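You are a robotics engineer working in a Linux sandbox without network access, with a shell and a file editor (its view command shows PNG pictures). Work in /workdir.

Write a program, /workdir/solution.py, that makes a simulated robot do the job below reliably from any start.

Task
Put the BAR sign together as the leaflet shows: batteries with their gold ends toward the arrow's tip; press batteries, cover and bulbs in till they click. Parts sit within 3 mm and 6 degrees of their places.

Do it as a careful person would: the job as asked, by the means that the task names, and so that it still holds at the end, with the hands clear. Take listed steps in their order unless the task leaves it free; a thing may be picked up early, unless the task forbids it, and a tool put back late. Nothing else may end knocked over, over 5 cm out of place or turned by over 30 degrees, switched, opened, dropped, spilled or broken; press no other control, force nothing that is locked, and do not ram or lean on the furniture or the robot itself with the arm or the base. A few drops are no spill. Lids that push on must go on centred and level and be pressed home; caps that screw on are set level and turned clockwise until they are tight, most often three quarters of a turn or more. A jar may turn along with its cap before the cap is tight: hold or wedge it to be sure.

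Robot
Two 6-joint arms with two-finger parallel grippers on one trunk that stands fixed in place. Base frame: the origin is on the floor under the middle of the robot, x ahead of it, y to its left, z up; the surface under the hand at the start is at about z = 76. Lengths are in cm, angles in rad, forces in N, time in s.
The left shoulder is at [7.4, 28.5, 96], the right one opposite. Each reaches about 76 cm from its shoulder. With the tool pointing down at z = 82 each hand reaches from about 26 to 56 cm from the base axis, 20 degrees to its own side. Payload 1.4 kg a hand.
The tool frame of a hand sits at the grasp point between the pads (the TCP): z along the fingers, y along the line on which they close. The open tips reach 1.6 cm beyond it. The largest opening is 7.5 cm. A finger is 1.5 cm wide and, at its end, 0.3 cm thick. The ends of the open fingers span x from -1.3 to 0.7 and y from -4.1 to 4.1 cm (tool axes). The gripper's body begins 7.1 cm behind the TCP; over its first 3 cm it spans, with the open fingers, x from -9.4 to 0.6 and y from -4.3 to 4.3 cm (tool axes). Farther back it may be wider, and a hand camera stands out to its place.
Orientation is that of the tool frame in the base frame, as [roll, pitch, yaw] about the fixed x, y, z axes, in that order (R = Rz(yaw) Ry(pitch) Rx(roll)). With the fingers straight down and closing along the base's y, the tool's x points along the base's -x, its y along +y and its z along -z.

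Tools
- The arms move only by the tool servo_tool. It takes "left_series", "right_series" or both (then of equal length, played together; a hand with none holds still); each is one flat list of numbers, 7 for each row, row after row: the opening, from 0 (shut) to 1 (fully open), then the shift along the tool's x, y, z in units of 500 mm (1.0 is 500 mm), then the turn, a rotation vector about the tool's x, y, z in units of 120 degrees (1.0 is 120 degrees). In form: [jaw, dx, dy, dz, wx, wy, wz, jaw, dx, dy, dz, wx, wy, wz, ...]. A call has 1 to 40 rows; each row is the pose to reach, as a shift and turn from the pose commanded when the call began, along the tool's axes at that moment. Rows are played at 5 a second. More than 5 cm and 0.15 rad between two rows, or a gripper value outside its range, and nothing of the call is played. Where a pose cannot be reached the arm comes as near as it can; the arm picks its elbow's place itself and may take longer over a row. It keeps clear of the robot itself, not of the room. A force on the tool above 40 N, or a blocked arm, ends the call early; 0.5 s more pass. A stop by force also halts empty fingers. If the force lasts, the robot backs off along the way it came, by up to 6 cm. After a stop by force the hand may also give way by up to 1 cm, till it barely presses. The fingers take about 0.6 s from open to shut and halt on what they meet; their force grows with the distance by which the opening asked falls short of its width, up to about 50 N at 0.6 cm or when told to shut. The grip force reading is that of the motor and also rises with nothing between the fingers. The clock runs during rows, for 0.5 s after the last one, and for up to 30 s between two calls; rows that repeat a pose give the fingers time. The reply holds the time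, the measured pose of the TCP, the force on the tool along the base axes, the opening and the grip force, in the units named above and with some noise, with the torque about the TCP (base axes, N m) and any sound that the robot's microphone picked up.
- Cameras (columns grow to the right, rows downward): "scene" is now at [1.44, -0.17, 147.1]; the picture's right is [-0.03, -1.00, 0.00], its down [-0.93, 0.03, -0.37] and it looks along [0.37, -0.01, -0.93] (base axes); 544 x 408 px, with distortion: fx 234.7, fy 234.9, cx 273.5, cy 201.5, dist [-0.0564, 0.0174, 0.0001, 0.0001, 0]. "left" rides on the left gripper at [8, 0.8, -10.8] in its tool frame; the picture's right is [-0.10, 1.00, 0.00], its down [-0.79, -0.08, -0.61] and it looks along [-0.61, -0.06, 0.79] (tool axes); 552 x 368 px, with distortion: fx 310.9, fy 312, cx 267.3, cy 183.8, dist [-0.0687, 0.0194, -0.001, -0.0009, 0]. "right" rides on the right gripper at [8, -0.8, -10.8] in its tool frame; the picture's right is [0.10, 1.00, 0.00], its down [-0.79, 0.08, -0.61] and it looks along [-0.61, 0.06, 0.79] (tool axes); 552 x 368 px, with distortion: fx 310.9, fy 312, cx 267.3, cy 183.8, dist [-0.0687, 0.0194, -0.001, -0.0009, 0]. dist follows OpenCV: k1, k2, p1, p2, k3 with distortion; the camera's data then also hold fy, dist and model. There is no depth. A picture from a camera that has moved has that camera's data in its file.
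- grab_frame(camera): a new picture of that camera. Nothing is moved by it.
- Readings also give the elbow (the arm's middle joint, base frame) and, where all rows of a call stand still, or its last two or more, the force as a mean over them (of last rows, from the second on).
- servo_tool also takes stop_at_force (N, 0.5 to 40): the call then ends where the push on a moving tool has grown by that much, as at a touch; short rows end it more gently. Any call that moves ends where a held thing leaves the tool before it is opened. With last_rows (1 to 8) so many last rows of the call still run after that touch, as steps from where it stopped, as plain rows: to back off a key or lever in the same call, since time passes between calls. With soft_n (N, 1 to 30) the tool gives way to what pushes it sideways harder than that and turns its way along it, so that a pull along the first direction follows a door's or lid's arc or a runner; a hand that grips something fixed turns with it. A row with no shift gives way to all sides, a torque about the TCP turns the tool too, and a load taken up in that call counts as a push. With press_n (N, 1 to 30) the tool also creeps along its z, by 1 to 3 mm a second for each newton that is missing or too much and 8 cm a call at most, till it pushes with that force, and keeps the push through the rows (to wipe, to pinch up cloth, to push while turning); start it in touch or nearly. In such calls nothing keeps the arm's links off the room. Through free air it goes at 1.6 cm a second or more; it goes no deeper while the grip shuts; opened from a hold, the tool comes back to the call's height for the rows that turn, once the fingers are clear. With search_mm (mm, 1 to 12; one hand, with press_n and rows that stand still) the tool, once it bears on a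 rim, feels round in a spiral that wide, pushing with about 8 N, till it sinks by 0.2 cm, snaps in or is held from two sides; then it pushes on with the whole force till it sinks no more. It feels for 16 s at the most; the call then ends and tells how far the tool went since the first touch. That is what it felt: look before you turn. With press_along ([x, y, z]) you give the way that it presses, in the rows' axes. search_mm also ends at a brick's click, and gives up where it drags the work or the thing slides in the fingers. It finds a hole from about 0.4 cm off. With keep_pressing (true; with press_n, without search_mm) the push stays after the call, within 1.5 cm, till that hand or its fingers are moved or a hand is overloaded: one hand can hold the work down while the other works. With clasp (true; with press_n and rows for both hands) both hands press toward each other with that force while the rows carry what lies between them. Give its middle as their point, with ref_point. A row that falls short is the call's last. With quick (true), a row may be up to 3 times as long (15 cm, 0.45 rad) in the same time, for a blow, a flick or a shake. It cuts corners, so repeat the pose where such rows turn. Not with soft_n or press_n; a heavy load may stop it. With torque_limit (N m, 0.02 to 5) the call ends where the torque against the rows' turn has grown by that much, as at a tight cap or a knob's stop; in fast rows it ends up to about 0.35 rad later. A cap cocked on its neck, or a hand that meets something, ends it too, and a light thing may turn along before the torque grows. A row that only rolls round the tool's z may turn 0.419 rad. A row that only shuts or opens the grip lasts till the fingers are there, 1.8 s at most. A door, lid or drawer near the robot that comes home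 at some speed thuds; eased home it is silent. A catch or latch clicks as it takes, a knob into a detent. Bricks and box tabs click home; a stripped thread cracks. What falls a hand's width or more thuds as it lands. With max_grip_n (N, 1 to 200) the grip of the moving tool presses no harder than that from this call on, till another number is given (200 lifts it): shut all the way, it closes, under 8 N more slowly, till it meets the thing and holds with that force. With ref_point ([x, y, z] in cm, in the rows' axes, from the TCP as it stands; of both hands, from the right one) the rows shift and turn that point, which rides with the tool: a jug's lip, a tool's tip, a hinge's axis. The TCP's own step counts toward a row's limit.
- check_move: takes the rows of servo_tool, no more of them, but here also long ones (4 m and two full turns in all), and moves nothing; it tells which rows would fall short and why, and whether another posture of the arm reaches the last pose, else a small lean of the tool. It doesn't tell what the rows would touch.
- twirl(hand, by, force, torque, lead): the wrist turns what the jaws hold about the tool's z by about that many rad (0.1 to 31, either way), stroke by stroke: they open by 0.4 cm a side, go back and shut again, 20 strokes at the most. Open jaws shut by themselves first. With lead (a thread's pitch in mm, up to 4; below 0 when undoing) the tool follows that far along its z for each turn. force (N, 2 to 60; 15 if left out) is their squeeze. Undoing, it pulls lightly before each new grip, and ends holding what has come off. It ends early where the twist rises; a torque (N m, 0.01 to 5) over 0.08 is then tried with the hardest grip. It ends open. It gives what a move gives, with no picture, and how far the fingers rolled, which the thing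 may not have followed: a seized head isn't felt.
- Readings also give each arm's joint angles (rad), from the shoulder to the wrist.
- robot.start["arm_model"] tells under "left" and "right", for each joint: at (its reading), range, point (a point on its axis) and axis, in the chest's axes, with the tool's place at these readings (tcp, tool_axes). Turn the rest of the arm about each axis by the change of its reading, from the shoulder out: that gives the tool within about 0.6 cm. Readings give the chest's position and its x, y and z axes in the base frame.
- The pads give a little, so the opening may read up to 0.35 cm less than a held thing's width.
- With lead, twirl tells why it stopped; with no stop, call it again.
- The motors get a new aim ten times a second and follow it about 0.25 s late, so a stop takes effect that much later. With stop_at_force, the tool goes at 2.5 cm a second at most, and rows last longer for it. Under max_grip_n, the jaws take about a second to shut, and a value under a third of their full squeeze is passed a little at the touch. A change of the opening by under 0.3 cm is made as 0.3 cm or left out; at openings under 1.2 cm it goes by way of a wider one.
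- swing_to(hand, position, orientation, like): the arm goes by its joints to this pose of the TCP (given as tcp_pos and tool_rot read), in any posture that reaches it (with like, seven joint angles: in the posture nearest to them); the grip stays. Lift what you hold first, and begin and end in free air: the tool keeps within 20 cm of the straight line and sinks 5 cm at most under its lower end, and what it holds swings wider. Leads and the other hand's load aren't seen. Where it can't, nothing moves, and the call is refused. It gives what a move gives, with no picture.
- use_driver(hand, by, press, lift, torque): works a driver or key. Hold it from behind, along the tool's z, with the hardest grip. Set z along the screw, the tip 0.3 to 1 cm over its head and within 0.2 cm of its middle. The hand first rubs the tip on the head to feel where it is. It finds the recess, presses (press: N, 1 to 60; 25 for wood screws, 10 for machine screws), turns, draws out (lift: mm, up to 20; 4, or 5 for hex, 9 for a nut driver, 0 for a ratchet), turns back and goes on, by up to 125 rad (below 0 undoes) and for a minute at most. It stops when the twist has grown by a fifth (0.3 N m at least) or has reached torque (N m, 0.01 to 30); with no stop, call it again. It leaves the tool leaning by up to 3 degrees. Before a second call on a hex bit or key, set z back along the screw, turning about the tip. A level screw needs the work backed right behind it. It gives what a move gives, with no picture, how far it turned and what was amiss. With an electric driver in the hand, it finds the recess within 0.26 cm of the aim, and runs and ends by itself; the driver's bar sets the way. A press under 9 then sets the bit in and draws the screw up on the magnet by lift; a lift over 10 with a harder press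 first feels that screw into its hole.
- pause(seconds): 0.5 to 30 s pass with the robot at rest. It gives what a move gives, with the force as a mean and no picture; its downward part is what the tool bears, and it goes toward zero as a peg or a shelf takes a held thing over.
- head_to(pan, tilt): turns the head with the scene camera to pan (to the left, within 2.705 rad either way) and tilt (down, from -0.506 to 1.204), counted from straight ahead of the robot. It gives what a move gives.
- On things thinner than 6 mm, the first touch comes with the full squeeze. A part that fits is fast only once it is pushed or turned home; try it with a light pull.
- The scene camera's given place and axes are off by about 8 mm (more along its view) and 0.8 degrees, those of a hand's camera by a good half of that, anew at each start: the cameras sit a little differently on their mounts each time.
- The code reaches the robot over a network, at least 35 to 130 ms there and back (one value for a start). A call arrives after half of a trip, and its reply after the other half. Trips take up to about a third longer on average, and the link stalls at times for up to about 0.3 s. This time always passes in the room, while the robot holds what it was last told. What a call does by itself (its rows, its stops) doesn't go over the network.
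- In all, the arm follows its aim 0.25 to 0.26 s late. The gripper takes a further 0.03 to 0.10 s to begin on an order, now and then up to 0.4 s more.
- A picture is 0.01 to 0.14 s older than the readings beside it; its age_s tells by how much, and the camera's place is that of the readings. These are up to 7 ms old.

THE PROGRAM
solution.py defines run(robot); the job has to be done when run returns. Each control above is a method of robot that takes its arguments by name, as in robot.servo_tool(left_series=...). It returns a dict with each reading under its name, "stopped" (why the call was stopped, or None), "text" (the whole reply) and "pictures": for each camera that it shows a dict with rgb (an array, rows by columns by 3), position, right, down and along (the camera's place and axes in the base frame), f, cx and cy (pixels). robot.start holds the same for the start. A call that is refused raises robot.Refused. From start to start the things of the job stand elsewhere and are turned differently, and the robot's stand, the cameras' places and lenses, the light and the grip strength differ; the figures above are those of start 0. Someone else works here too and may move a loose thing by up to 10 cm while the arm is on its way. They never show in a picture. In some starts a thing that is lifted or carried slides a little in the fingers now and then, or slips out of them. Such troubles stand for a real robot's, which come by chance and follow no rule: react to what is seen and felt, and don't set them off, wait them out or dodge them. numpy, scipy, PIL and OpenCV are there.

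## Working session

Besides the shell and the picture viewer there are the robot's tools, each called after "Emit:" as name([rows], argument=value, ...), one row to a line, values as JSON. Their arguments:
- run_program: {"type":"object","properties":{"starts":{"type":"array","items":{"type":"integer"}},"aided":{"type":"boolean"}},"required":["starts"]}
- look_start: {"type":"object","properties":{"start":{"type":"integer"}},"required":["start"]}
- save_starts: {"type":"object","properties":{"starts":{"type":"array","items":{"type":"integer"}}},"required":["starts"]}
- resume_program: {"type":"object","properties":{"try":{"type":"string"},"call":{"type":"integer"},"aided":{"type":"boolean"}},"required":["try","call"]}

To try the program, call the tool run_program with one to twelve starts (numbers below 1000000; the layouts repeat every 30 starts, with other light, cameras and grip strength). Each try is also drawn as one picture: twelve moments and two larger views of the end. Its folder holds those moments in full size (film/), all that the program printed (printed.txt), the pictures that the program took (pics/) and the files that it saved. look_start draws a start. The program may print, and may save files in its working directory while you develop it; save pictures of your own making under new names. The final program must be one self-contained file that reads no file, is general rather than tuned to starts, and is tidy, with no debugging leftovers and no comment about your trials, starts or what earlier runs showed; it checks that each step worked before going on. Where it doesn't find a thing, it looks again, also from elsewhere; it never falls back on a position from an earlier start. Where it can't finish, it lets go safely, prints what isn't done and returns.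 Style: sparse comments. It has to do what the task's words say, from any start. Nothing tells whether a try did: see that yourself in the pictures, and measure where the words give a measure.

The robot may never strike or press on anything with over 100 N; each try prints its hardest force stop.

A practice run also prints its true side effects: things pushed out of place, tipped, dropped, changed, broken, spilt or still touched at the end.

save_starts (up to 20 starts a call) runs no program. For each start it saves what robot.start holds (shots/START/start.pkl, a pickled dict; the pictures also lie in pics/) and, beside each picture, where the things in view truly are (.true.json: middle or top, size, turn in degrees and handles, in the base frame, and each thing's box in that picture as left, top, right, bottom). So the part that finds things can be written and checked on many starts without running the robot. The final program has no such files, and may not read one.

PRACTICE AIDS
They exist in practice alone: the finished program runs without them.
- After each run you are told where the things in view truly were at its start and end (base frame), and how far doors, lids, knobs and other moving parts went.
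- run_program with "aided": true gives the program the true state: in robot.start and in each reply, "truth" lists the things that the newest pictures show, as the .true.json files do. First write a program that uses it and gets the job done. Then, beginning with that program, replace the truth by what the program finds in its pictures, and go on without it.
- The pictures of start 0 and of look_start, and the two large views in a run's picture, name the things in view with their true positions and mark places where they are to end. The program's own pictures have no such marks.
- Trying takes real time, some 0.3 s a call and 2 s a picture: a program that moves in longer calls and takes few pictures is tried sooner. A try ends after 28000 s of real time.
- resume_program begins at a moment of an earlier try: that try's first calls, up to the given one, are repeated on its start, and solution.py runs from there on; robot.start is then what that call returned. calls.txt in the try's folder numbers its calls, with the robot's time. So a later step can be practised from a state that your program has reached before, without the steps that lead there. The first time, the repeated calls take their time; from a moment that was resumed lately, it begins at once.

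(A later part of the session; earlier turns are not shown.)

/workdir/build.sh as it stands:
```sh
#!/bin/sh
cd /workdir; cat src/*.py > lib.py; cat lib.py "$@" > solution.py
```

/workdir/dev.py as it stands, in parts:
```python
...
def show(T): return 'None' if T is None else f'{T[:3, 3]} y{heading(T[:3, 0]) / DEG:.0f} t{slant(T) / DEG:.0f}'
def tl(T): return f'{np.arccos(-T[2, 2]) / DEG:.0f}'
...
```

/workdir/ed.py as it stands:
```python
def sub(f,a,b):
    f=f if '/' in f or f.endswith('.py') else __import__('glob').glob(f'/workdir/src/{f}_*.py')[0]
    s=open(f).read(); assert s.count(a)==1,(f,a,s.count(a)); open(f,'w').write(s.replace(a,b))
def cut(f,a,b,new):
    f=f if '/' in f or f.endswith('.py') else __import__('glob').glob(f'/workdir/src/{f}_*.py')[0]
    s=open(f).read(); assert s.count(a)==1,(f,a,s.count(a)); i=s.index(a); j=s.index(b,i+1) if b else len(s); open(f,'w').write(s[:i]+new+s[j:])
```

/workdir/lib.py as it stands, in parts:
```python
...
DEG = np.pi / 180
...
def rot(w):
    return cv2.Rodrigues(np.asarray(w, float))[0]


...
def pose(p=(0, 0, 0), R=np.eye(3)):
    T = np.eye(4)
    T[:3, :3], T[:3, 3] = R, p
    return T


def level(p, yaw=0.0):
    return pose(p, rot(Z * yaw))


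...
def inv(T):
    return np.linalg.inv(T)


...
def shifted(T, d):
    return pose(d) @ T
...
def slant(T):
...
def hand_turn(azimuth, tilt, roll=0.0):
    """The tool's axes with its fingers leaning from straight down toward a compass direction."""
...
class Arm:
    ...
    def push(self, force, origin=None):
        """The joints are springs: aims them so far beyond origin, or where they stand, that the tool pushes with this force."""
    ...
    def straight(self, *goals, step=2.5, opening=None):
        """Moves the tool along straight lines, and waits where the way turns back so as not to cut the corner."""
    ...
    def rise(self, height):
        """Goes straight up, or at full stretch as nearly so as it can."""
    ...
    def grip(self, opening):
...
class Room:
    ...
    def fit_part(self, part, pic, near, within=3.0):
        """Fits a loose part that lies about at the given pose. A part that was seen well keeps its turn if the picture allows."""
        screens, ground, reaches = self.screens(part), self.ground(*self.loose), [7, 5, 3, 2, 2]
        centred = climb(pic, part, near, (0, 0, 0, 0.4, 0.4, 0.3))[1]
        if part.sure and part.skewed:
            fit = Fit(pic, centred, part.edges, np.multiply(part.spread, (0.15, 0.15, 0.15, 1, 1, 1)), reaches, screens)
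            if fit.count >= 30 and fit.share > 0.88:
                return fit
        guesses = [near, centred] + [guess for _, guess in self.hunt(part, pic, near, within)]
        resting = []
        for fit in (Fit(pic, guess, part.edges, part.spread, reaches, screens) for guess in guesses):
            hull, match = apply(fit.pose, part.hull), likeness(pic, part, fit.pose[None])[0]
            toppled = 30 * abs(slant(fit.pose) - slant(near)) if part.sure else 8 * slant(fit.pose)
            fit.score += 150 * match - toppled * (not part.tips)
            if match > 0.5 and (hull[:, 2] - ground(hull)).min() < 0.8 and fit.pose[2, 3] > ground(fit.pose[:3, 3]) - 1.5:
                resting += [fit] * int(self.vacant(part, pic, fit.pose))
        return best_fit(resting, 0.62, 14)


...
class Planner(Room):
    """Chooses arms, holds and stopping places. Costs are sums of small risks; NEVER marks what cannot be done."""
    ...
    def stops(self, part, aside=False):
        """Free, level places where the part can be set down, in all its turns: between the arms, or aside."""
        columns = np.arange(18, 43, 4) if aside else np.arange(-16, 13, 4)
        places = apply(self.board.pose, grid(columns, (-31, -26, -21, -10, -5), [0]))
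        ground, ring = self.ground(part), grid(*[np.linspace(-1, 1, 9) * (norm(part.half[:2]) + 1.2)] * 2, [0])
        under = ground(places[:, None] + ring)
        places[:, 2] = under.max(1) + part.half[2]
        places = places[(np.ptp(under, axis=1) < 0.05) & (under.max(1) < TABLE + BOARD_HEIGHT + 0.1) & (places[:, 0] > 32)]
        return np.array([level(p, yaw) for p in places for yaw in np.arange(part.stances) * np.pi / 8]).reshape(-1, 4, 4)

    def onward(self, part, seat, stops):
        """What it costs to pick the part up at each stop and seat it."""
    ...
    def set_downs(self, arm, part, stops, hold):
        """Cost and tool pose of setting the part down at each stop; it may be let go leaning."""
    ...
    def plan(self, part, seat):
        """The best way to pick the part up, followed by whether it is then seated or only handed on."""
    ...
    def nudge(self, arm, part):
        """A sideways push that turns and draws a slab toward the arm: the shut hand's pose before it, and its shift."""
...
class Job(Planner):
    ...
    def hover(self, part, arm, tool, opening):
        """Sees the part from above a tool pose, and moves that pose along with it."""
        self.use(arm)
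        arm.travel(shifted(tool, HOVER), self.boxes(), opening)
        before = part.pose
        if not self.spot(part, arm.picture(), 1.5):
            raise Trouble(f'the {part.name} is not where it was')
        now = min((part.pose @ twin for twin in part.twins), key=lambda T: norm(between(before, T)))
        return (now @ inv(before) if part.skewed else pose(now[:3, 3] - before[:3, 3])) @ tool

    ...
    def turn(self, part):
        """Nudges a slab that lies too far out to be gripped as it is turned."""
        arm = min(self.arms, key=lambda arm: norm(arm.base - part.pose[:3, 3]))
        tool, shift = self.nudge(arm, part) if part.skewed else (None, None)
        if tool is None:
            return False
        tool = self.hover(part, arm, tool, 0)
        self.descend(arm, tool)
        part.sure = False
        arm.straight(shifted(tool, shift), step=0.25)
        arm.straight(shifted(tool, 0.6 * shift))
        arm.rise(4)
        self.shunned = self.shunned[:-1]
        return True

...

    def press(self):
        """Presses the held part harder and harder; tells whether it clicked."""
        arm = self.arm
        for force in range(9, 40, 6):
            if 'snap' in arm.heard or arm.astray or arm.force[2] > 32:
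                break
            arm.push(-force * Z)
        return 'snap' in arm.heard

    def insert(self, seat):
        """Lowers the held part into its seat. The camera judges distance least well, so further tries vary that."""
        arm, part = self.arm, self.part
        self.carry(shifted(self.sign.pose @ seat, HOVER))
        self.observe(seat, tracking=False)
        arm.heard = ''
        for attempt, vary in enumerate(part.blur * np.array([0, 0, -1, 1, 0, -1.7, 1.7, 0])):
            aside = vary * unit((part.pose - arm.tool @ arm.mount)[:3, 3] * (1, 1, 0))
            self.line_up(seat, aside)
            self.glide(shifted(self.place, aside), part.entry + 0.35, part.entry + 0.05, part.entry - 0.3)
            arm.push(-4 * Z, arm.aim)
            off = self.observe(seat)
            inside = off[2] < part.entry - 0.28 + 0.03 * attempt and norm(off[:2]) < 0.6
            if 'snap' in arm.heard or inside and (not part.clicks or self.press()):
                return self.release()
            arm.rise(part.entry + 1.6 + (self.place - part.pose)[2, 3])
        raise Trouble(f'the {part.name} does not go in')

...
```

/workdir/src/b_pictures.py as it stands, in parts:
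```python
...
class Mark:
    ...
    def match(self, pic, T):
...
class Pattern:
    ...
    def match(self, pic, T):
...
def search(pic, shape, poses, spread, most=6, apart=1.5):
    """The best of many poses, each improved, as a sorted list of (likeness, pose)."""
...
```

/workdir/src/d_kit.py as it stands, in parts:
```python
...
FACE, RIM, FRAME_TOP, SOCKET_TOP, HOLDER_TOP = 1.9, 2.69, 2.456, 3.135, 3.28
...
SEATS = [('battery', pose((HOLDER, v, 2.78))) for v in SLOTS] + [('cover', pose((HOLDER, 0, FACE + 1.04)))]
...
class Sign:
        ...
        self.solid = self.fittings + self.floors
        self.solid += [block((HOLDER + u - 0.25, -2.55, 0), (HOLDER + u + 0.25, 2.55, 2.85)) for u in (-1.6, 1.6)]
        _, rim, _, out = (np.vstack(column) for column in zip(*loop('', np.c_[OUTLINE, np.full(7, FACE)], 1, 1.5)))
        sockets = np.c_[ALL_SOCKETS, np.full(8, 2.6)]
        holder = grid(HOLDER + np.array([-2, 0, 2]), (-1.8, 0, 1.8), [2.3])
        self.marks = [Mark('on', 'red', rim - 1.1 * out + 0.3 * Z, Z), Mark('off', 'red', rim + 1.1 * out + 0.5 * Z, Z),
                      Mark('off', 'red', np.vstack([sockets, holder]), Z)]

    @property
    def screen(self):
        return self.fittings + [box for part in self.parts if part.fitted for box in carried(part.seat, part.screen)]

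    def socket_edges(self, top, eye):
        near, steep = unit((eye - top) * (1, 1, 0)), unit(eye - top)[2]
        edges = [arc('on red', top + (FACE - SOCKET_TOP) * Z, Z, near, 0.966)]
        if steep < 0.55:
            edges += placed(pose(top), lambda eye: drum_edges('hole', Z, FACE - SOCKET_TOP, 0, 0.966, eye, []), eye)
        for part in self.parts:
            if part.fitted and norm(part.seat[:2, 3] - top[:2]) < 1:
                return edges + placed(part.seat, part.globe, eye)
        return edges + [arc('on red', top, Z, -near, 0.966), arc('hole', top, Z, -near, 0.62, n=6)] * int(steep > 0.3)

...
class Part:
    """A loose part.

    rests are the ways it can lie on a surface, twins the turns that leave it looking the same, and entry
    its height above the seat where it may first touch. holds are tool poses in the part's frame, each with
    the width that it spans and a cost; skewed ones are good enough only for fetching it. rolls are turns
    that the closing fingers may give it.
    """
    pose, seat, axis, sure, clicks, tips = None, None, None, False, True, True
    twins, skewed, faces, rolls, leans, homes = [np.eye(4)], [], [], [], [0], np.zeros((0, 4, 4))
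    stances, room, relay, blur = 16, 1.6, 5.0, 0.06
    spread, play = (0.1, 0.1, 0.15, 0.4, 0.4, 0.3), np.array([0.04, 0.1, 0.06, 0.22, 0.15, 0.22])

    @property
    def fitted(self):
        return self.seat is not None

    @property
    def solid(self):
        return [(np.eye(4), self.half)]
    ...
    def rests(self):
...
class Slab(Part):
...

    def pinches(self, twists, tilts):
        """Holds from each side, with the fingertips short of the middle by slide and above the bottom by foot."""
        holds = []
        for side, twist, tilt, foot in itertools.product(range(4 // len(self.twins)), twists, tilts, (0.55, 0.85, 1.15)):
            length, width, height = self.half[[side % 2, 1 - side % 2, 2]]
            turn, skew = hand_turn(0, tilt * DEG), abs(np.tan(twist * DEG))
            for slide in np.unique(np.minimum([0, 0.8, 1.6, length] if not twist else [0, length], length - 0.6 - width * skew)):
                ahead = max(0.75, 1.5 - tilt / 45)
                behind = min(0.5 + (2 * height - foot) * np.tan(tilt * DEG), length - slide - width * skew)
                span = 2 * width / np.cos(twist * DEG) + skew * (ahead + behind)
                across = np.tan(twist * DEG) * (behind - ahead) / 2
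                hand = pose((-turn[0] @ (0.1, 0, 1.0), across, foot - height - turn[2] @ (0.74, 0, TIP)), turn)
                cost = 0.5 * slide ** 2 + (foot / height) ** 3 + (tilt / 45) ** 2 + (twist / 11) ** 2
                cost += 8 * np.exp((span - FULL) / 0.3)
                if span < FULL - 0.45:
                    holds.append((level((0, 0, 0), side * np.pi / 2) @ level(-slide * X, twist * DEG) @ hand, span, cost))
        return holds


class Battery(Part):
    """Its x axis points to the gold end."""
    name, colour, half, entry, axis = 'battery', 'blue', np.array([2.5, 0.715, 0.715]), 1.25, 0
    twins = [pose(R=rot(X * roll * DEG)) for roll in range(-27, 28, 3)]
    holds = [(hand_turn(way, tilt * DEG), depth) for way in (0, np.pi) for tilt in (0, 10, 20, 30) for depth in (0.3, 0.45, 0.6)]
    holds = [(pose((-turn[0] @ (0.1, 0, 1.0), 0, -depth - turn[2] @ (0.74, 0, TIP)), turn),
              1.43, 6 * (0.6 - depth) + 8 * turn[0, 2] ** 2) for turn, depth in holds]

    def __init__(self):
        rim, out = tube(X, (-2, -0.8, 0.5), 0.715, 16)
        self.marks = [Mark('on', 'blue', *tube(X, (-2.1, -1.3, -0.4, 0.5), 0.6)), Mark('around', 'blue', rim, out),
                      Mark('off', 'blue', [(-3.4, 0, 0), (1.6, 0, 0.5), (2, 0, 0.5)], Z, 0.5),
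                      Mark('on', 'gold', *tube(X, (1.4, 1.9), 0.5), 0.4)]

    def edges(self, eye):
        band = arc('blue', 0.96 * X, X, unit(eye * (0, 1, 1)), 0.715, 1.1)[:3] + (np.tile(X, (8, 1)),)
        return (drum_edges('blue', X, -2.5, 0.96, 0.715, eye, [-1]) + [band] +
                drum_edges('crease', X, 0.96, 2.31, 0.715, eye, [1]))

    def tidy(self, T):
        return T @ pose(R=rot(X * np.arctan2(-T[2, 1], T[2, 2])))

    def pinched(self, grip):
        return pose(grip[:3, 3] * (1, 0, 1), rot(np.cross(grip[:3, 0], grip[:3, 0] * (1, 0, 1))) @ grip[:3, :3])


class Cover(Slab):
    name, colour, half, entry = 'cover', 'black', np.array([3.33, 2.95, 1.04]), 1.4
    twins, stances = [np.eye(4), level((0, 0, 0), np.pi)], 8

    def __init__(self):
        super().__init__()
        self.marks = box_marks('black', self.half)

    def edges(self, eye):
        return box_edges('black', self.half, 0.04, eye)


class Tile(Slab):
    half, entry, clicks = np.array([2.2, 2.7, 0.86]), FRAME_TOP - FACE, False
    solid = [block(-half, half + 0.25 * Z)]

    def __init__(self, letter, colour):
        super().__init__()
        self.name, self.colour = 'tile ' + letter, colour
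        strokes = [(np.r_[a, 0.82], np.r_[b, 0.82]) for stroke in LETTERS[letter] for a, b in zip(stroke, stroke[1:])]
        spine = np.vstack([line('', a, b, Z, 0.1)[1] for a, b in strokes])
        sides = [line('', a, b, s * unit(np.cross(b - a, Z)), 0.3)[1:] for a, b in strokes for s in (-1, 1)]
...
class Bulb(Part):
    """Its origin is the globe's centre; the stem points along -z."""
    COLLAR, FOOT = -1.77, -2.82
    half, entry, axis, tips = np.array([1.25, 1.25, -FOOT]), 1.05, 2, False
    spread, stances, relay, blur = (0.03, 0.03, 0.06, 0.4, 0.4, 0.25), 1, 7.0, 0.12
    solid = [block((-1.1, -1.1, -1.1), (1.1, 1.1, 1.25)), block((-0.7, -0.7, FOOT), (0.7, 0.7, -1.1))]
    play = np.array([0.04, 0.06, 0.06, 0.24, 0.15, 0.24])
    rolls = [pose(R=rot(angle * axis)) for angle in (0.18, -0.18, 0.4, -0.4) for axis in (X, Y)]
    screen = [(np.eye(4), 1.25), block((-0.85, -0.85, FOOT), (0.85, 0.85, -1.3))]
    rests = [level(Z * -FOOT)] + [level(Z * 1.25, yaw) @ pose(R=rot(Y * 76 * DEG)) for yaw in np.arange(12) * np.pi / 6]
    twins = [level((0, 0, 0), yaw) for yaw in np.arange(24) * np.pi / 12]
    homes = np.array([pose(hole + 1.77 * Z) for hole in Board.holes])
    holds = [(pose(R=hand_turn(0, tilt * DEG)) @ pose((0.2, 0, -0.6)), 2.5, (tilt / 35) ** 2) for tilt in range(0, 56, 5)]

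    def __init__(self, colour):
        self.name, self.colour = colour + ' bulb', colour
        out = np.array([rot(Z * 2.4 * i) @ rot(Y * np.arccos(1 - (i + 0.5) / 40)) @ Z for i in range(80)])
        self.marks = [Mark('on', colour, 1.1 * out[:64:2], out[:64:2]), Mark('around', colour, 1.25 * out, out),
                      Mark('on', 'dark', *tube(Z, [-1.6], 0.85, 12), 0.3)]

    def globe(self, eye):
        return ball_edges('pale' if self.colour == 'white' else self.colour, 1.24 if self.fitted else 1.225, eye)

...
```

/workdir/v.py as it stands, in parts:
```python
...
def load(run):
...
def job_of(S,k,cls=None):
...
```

```bash
cd /workdir && python3 - <<'E'
import re,glob,collections,numpy as np
D=collections.defaultdict(list)
for f in sorted(glob.glob('runs/02[89]*/out.txt')+glob.glob('runs/03[12]*/out.txt')):
    cur=last=None
    for l in open(f):
        m=re.search(r'ADVANCE (\w+)',l)
        if m: cur=m.group(1).replace('white','bulb').replace('yellow','bulb')
        m=re.match(r'(\d+)\s+obs \[(.*?)\] \[(.*?)\]',l)
        if m: last=[float(x) for x in m.group(2).split()]
        m=re.search(r'(pressed|seated) (\w+)',l)
        if m: D[cur,m.group(2)].append(last[2])
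for k,v in D.items(): print(k,len(v),np.round(np.percentile(v,[0,10,50,90]),2),np.round(sorted(v)[-8:],2))
E
awk '$1>=331 && $1<=370' runs/032_start45/out.txt | sed 's/  */ /g' | cut -c1-170;  awk '$1>=649 && $1<=692' runs/032_start45/out.txt | sed 's/  */ /g' | cut -c1-170
```

```text
('battery', 'True') 62 [0.06 0.32 0.4  0.49] [0.48 0.49 0.5  0.51 0.51 0.52 0.54 0.56]
('cover', 'True') 29 [0.07 0.09 0.14 0.17] [0.15 0.15 0.15 0.16 0.17 0.18 0.19 0.21]
('tile', 'True') 87 [-0.08 -0.03  0.02  0.07] [0.09 0.09 0.09 0.1  0.1  0.1  0.11 0.12]
('bulb', 'True') 226 [-0.07  0.04  0.11  0.2 ] [0.3  0.33 0.33 0.36 0.37 0.37 0.4  0.85]
('tile', 'None') 1 [0.13 0.13 0.13 0.13] [0.13]
('battery', 'False') 15 [-0.11  0.1   0.25  0.68] [0.25 0.35 0.37 0.37 0.38 0.43 0.84 0.93]
331 spot tile A 97/0.93 [34.38 3.62 76.93] y-180 t0 T[34.3, 3.5, 77.0] y-179 t0
331 ADVANCE tile A [-0.41 0. ] t 569 real 921
331 plan tile A 4.6 left tilt 25 span 4.4 direct True
334 spot tile A 103/0.99 [34.33 3.49 77.37] y-180 t1 T[34.3, 3.5, 77.0] y-179 t0
335 landed [-0.03 0.04 0.09]
338 held 79/0.99 d[ 0.04 -0.03 0.03] [-0.1 -0.1 -0.3] w4.27 at [ 0.49 -0.03 1.86]
340 obs [-0.07 0.3 3.49] [ 0.3 0.1 -0.2] sign 372/0.89 held 78/0.97 d[-0.01 -0.01 0.01] [-0.1 0.1 0.1] w4.27 T[60.7, 20.9, 83.6] y-89 t0
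342 obs [-0.1 0.19 1.16] [-0.2 0.1 -0.1] sign 367/0.88 held 79/0.99 d[ 0.01 -0. 0.01] [0.1 0.2 0.1] w4.27 T[60.7, 20.8, 81.2] y-89 t0
345 obs [0.02 0.23 0.52] [0.5 0.1 0.6] sign 359/0.87 held 76/0.95 d[-0.04 0. 0.02] [-0.2 0.3 -0.3] w4.27 T[60.7, 20.8, 80.6] y-88 t1
348 obs [-0.42 -0.2 0.61] [ 0.2 0.7 -0.8] sign 374/0.85 held 78/0.97 d[ 0.03 -0.01 -0.04] [-0.2 0.1 0.5] w4.27 T[60.3, 20.4, 80.7] y-90 t0
350 obs [0.01 0.42 1.57] [-0.3 -0.4 0.4] sign 371/0.87 held 78/0.97 d[0.01 0. 0. ] [ 0.3 0.1 -0.2] w4.27 T[60.8, 21.0, 81.6] y-88 t1
352 obs [-0.18 0.35 1.14] [0.1 0.1 0.3] sign 355/0.86 held 78/0.97 d[0.01 0. 0. ] [-0.1 0.2 0. ] w4.27 T[60.6, 20.9, 81.2] y-89 t0
354 obs [ 0.01 -0.09 1.39] [-0.4 -0.6 0.3] sign 368/0.88 held 77/0.96 d[-0. -0. -0.01] [-0.1 -0.2 -0.1] w4.27 T[60.8, 20.5, 81.4] y-89 t1
357 obs [-0.09 0.03 0.49] [-0.1 1.2 0. ] sign 366/0.85 held 78/0.97 d[-0.04 -0. 0.04] [-0. 1.2 -0.1] w4.27 T[60.6, 20.6, 80.6] y-89 t1
360 obs [-0.23 0.26 1.18] [-0.4 0.3 -0.2] sign 356/0.86 held 75/0.94 d[ 0.05 -0. -0.04] [0.3 0.4 0.2] w4.27 T[60.5, 20.9, 81.3] y-89 t0
362 obs [0.01 0.13 1.43] [-0.2 -0.5 0.5] sign 363/0.87 held 75/0.94 d[-0.01 0. 0. ] [-0.2 -0.4 -0.1] w4.27 T[60.7, 20.7, 81.5] y-88 t1
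365 obs [ 0.04 0.01 -0.04] [-0.2 -0.2 -0.2] sign 354/0.83 held 62/0.97 d[-0.01 0. 0. ] [ 0. 0.3 -0.1] w4.27 T[60.8, 20.6, 80.0] y-89 t0
370 seated True T[60.8, 20.6, 80.0] y-89 t0
370 ADVANCE tile R [4.99 0. ] t 625 real 1011
370 plan tile R 11.1 right tilt 30 span 4.4 direct False
649 spot yellow bulb 60/0.94 [34.51 -8.45 79. ] y-10 t0 T[34.5, -8.5, 78.0] y-74 t0
649 ADVANCE yellow bulb [ 9.6 -6. ] t 1160 real 1753
649 plan yellow bulb 0.7 left tilt 20 span 2.5 direct True
652 spot yellow bulb 54/0.79 [34.52 -8.75 79.26] y-0 t1 T[34.5, -8.5, 78.0] y-74 t0
653 landed [0.01 0.03 0.02]
656 held 46/0.92 d[-0.03 -0.05 -0.25] [ 0.6 -0.9 -0.2] w2.36 at [-0.24 -0.05 0.38]
658 obs [-0.27 -0.28 3.56] [0.4 0.4 0.3] sign 398/0.94 held 45/0.94 d[ 0. 0.02 -0.09] [ 0.3 0.4 -0.1] w2.36 T[54.5, 10.4, 84.9] y-58 t0
660 obs [-0.02 -0.01 1.65] [ 0.6 -0.2 0. ] sign 388/0.92 held 44/0.90 d[-0.01 -0.02 0.06] [-0.6 0.2 0.2] w2.35 T[54.7, 10.8, 83.1] y-59 t0
663 obs [-0.01 0.01 0.86] [-0.9 -1.4 -0. ] sign 380/0.89 held 36/0.88 d[-0.04 0.01 0.03] [-0.7 -1.3 0.2] w2.36 T[54.7, 10.8, 82.3] y-59 t1
666 obs [-0.24 0.21 1.42] [1.1 0.8 0.1] sign 388/0.92 held 42/0.86 d[ 0.01 0.01 -0.03] [-0.2 1.2 0. ] w2.36 T[54.5, 11.0, 82.8] y-59 t1
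668 obs [0.02 0.03 1.59] [ 0.2 -0.1 0.2] sign 385/0.92 held 46/0.92 d[ 0. -0. -0.02] [-0.3 0.2 0.1] w2.35 T[54.8, 10.8, 83.0] y-59 t1
671 obs [0.08 0.13 0.85] [-1.9 -0.6 -0.1] sign 388/0.90 held 32/0.78 d[-0.03 0. 0.04] [ 0.8 -1.4 -0.3] w2.34 T[54.8, 10.9, 82.3] y-59 t1
674 obs [-0.26 0.22 1.58] [1.7 0.5 0.1] sign 392/0.92 held 41/0.84 d[ 0.02 0.02 -0.03] [-0.8 1.6 0.3] w2.34 T[54.5, 11.0, 83.0] y-59 t2
677 obs [-0.03 -0.04 0.86] [-2. -0.7 -0.2] sign 370/0.89 held 34/0.83 d[-0.02 -0.01 0.02] [ 0.4 -1.5 -0.1] w2.34 T[54.7, 10.8, 82.3] y-60 t1
680 obs [0.04 0.14 1.41] [1.2 1.1 0.1] sign 389/0.93 held 43/0.88 d[ 0.02 0. -0.03] [-0.2 1.6 0. ] w2.34 T[54.8, 10.9, 82.8] y-59 t2
683 obs [-0.03 -0.11 0.85] [-1.5 -1.1 0.2] sign 373/0.90 held 34/0.81 d[-0.02 -0. 0.02] [ 0. -1.6 0. ] w2.34 T[54.7, 10.7, 82.3] y-59 t0
 687 servo l 5 [54.15 9.92 81.38] F [ 0.7 -1. 25.1] w 2.32 snap
687 pressed True
692 ADVANCE yellow bulb [-8.5 -5. ] t 1222 real 1881
```

```bash
cd /workdir && python3 - <<'E'
from ed import *
# battery: shallower grip, stricter test of being inside
sub('d',"for depth in (0.3, 0.45, 0.6)]","for depth in (0.35, 0.5)]")
sub('d',"6 * (0.6 - depth)","6 * (0.5 - depth)")
sub('d',"name, colour, half, entry, axis = 'battery', 'blue', np.array([2.5, 0.715, 0.715]), 1.25, 0","name, colour, half, axis = 'battery', 'blue', np.array([2.5, 0.715, 0.715]), 0\n    entry, caught = 1.25, 0.7")
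sub('d',"name, colour, half, entry = 'cover', 'black', np.array([3.33, 2.95, 1.04]), 1.4\n    twins, stances = [np.eye(4), level((0, 0, 0), np.pi)], 8\n","name, colour, half = 'cover', 'black', np.array([3.33, 2.95, 1.04])\n    entry, caught = 1.4, 1.1\n    twins = [np.eye(4), level((0, 0, 0), np.pi)]\n")
sub('d',"half, entry, clicks = np.array([2.2, 2.7, 0.86]), FRAME_TOP - FACE, False","half, clicks = np.array([2.2, 2.7, 0.86]), False\n    entry, caught = FRAME_TOP - FACE, 0.28")
sub('d',"""    half, entry, axis, tips = np.array([1.25, 1.25, -FOOT]), 1.05, 2, False
    spread, stances, relay, blur = (0.03, 0.03, 0.06, 0.4, 0.4, 0.25), 1, 7.0, 0.12
""","""    half, axis, tips = np.array([1.25, 1.25, -FOOT]), 2, False
    entry, caught = 1.05, 0.8
    spread, relay, blur = (0.03, 0.03, 0.06, 0.4, 0.4, 0.25), 7.0, 0.12
""")
sub('d',"""    rests are the ways it can lie on a surface, twins the turns that leave it looking the same, and entry
    its height above the seat where it may first touch. holds are tool poses in the part's frame, each with
    the width that it spans and a cost; skewed ones are good enough only for fetching it. rolls are turns
    that the closing fingers may give it.
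""","""    rests are the ways it can lie on a surface, stances those in which it is set down, and twins the turns that
    leave it looking the same. entry is its height above the seat where it may first touch; below caught it is in.
    holds are tool poses in the part's frame, each with the width that it spans and a cost; skewed ones are good
    enough only for fetching it. rolls are turns that the closing fingers may give it.
""")
sub('d',"    stances, room, relay, blur = 16, 1.6, 5.0, 0.06\n","    room, relay, blur = 1.6, 5.0, 0.06\n")
sub('d',"""    @property
    def hull(self):""","""    @property
    def stances(self):
        return self.rests

    @property
    def hull(self):""")
sub('d',"""    def pinches(self, twists, tilts):""","""    @property
    def stances(self):
        return self.rests[:16 // len(self.twins)]

    def pinches(self, twists, tilts):""")
sub('d',"""    holds = [(pose(R=hand_turn(0, tilt * DEG)) @ pose((0.2, 0, -0.6)), 2.5, (tilt / 35) ** 2) for tilt in range(0, 56, 5)]
""","""    holds = [(pose(R=hand_turn(0, tilt * DEG)) @ pose((0.2, 0, -0.6)), 2.5, (tilt / 35) ** 2) for tilt in range(0, 56, 5)]
    skewed = [(pose(R=hand_turn(0, tilt * DEG)) @ pose((0.2, 0, -0.6)), 2.5, 10) for tilt in range(65, 126, 10)]
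""")
sub('d',"""    def globe(self, eye):""","""    @property
    def stances(self):
        \"\"\"One that has fallen over may have to be laid down another way round before it can be stood up.\"\"\"
        return self.rests if self.pose is None or slant(self.pose) > 0.8 else self.rests[:1]

    def globe(self, eye):""")
sub('g',"places[:, 2] = under.max(1) + part.half[2]","places[:, 2] = under.max(1)")
sub('g',"return np.array([level(p, yaw) for p in places for yaw in np.arange(part.stances) * np.pi / 8]).reshape(-1, 4, 4)","return np.array([shifted(stance, p) for p in places for stance in part.stances]).reshape(-1, 4, 4)")
sub('f',"if part.sure and part.skewed:","if part.sure and isinstance(part, Slab):")
sub('h',"(now @ inv(before) if part.skewed else","(now @ inv(before) if isinstance(part, Slab) else")
sub('h',"self.nudge(arm, part) if part.skewed else","self.nudge(arm, part) if isinstance(part, Slab) else")
cut('h',"    def press(self):","    def insert(self, seat):",'''    def regrip(self, lift):
        """Lets the held part settle where it is, and takes it a little higher up."""
        arm = self.arm
        for _ in range(2):
            arm.push(-Z)
        arm.grip(self.width + 0.5)
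        arm.straight(shifted(arm.tool, lift * Z))
        arm.grip(0)

    def press(self):
        """Presses the held part harder and harder, and anew in case the fingertips bore the push; tells whether it clicked."""
        arm = self.arm
        for lift in (0, 0.3, 0.1):
            if lift:
                self.regrip(lift)
            for force in range(9, 34, 6):
                arm.push(-force * Z)
                if 'snap' in arm.heard:
                    return True
                if arm.astray or arm.force[2] > 26 + 20 * lift:
                    break
        return False

''')
sub('h',"inside = off[2] < part.entry - 0.28 + 0.03 * attempt and","inside = off[2] < part.caught + 0.03 * attempt and")
sub('h',"""            arm.rise(part.entry + 1.6 + (self.place - part.pose)[2, 3])
""","""            arm.rise(part.entry + 1.6 - off[2] + 2 * inside)
            if inside:
                break
""")
E
./build.sh; cat xr.py; cat > t65.py <<'E'
from v import *
P,S=load('032_start30'); j=job_of(S,348)
b=[p for p in j.loose if p.name=='white bulb'][0]; print(show(b.pose))
seat=[s for n,s in SEATS if n=='white bulb'][2]
for yaw in range(0,360,30):
  for place in ((51.8,-3.1),(40,-8),(58,-12)):
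    b.pose=level((*place,77.2+1.25 if place[0]>41 else 77.25),yaw*DEG)@pose(R=rot(Y*76*DEG))
    t=time.time(); w=Planner.plan(j,b,seat); note=''
    if w and not w[4]:
        stops=j.stops(b); c=j.set_downs(w[1],b,stops,w[2])[0]+j.onward(b,seat,stops); note=show(stops[c.argmin()])+f' onward {j.onward(b,seat,stops[[c.argmin()]])}'
    print(yaw,place,w and f'{w[0]:.1f} {w[1].side} tilt {tl(w[3])} hold {tl(w[2][0])} direct {w[4]}',note,f'{time.time()-t:.1f}s',flush=True)
E
python3 t65.py
```

```text
def main(r):
    job = resume(r, '029_start18', 99)
    for name, seat in job.unfilled(SEATS)[:1]: job.install(name, seat)
[51.31 -3.39 78.76] y-12 t76
0 (51.8, -3.1) None  0.1s
0 (40, -8) None  0.1s
0 (58, -12) None  0.0s
30 (51.8, -3.1) None  0.1s
30 (40, -8) None  0.1s
30 (58, -12) None  0.1s
60 (51.8, -3.1) None  0.1s
60 (40, -8) None  0.1s
60 (58, -12) None  0.1s
90 (51.8, -3.1) None  0.1s
90 (40, -8) None  0.1s
90 (58, -12) None  0.1s
120 (51.8, -3.1) None  0.1s
120 (40, -8) None  0.1s
120 (58, -12) None  0.1s
150 (51.8, -3.1) None  0.1s
150 (40, -8) None  0.1s
150 (58, -12) None  0.1s
180 (51.8, -3.1) None  0.1s
180 (40, -8) None  0.1s
180 (58, -12) None  0.1s
210 (51.8, -3.1) 13.1 left tilt 36 hold 40 direct True  4.1s
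210 (40, -8) None  0.1s
210 (58, -12) None  0.1s
240 (51.8, -3.1) None  0.1s
240 (40, -8) None  0.1s
240 (58, -12) None  0.1s
270 (51.8, -3.1) None  0.1s
270 (40, -8) None  0.1s
270 (58, -12) 14.7 right tilt 41 hold 35 direct False [34.23  9.77 78.82] y0 t0 onward [0.2] 8.7s
300 (51.8, -3.1) None  0.1s
300 (40, -8) None  0.1s
300 (58, -12) None  0.1s
330 (51.8, -3.1) None  0.1s
330 (40, -8) None  0.1s
330 (58, -12) None  0.1s
```

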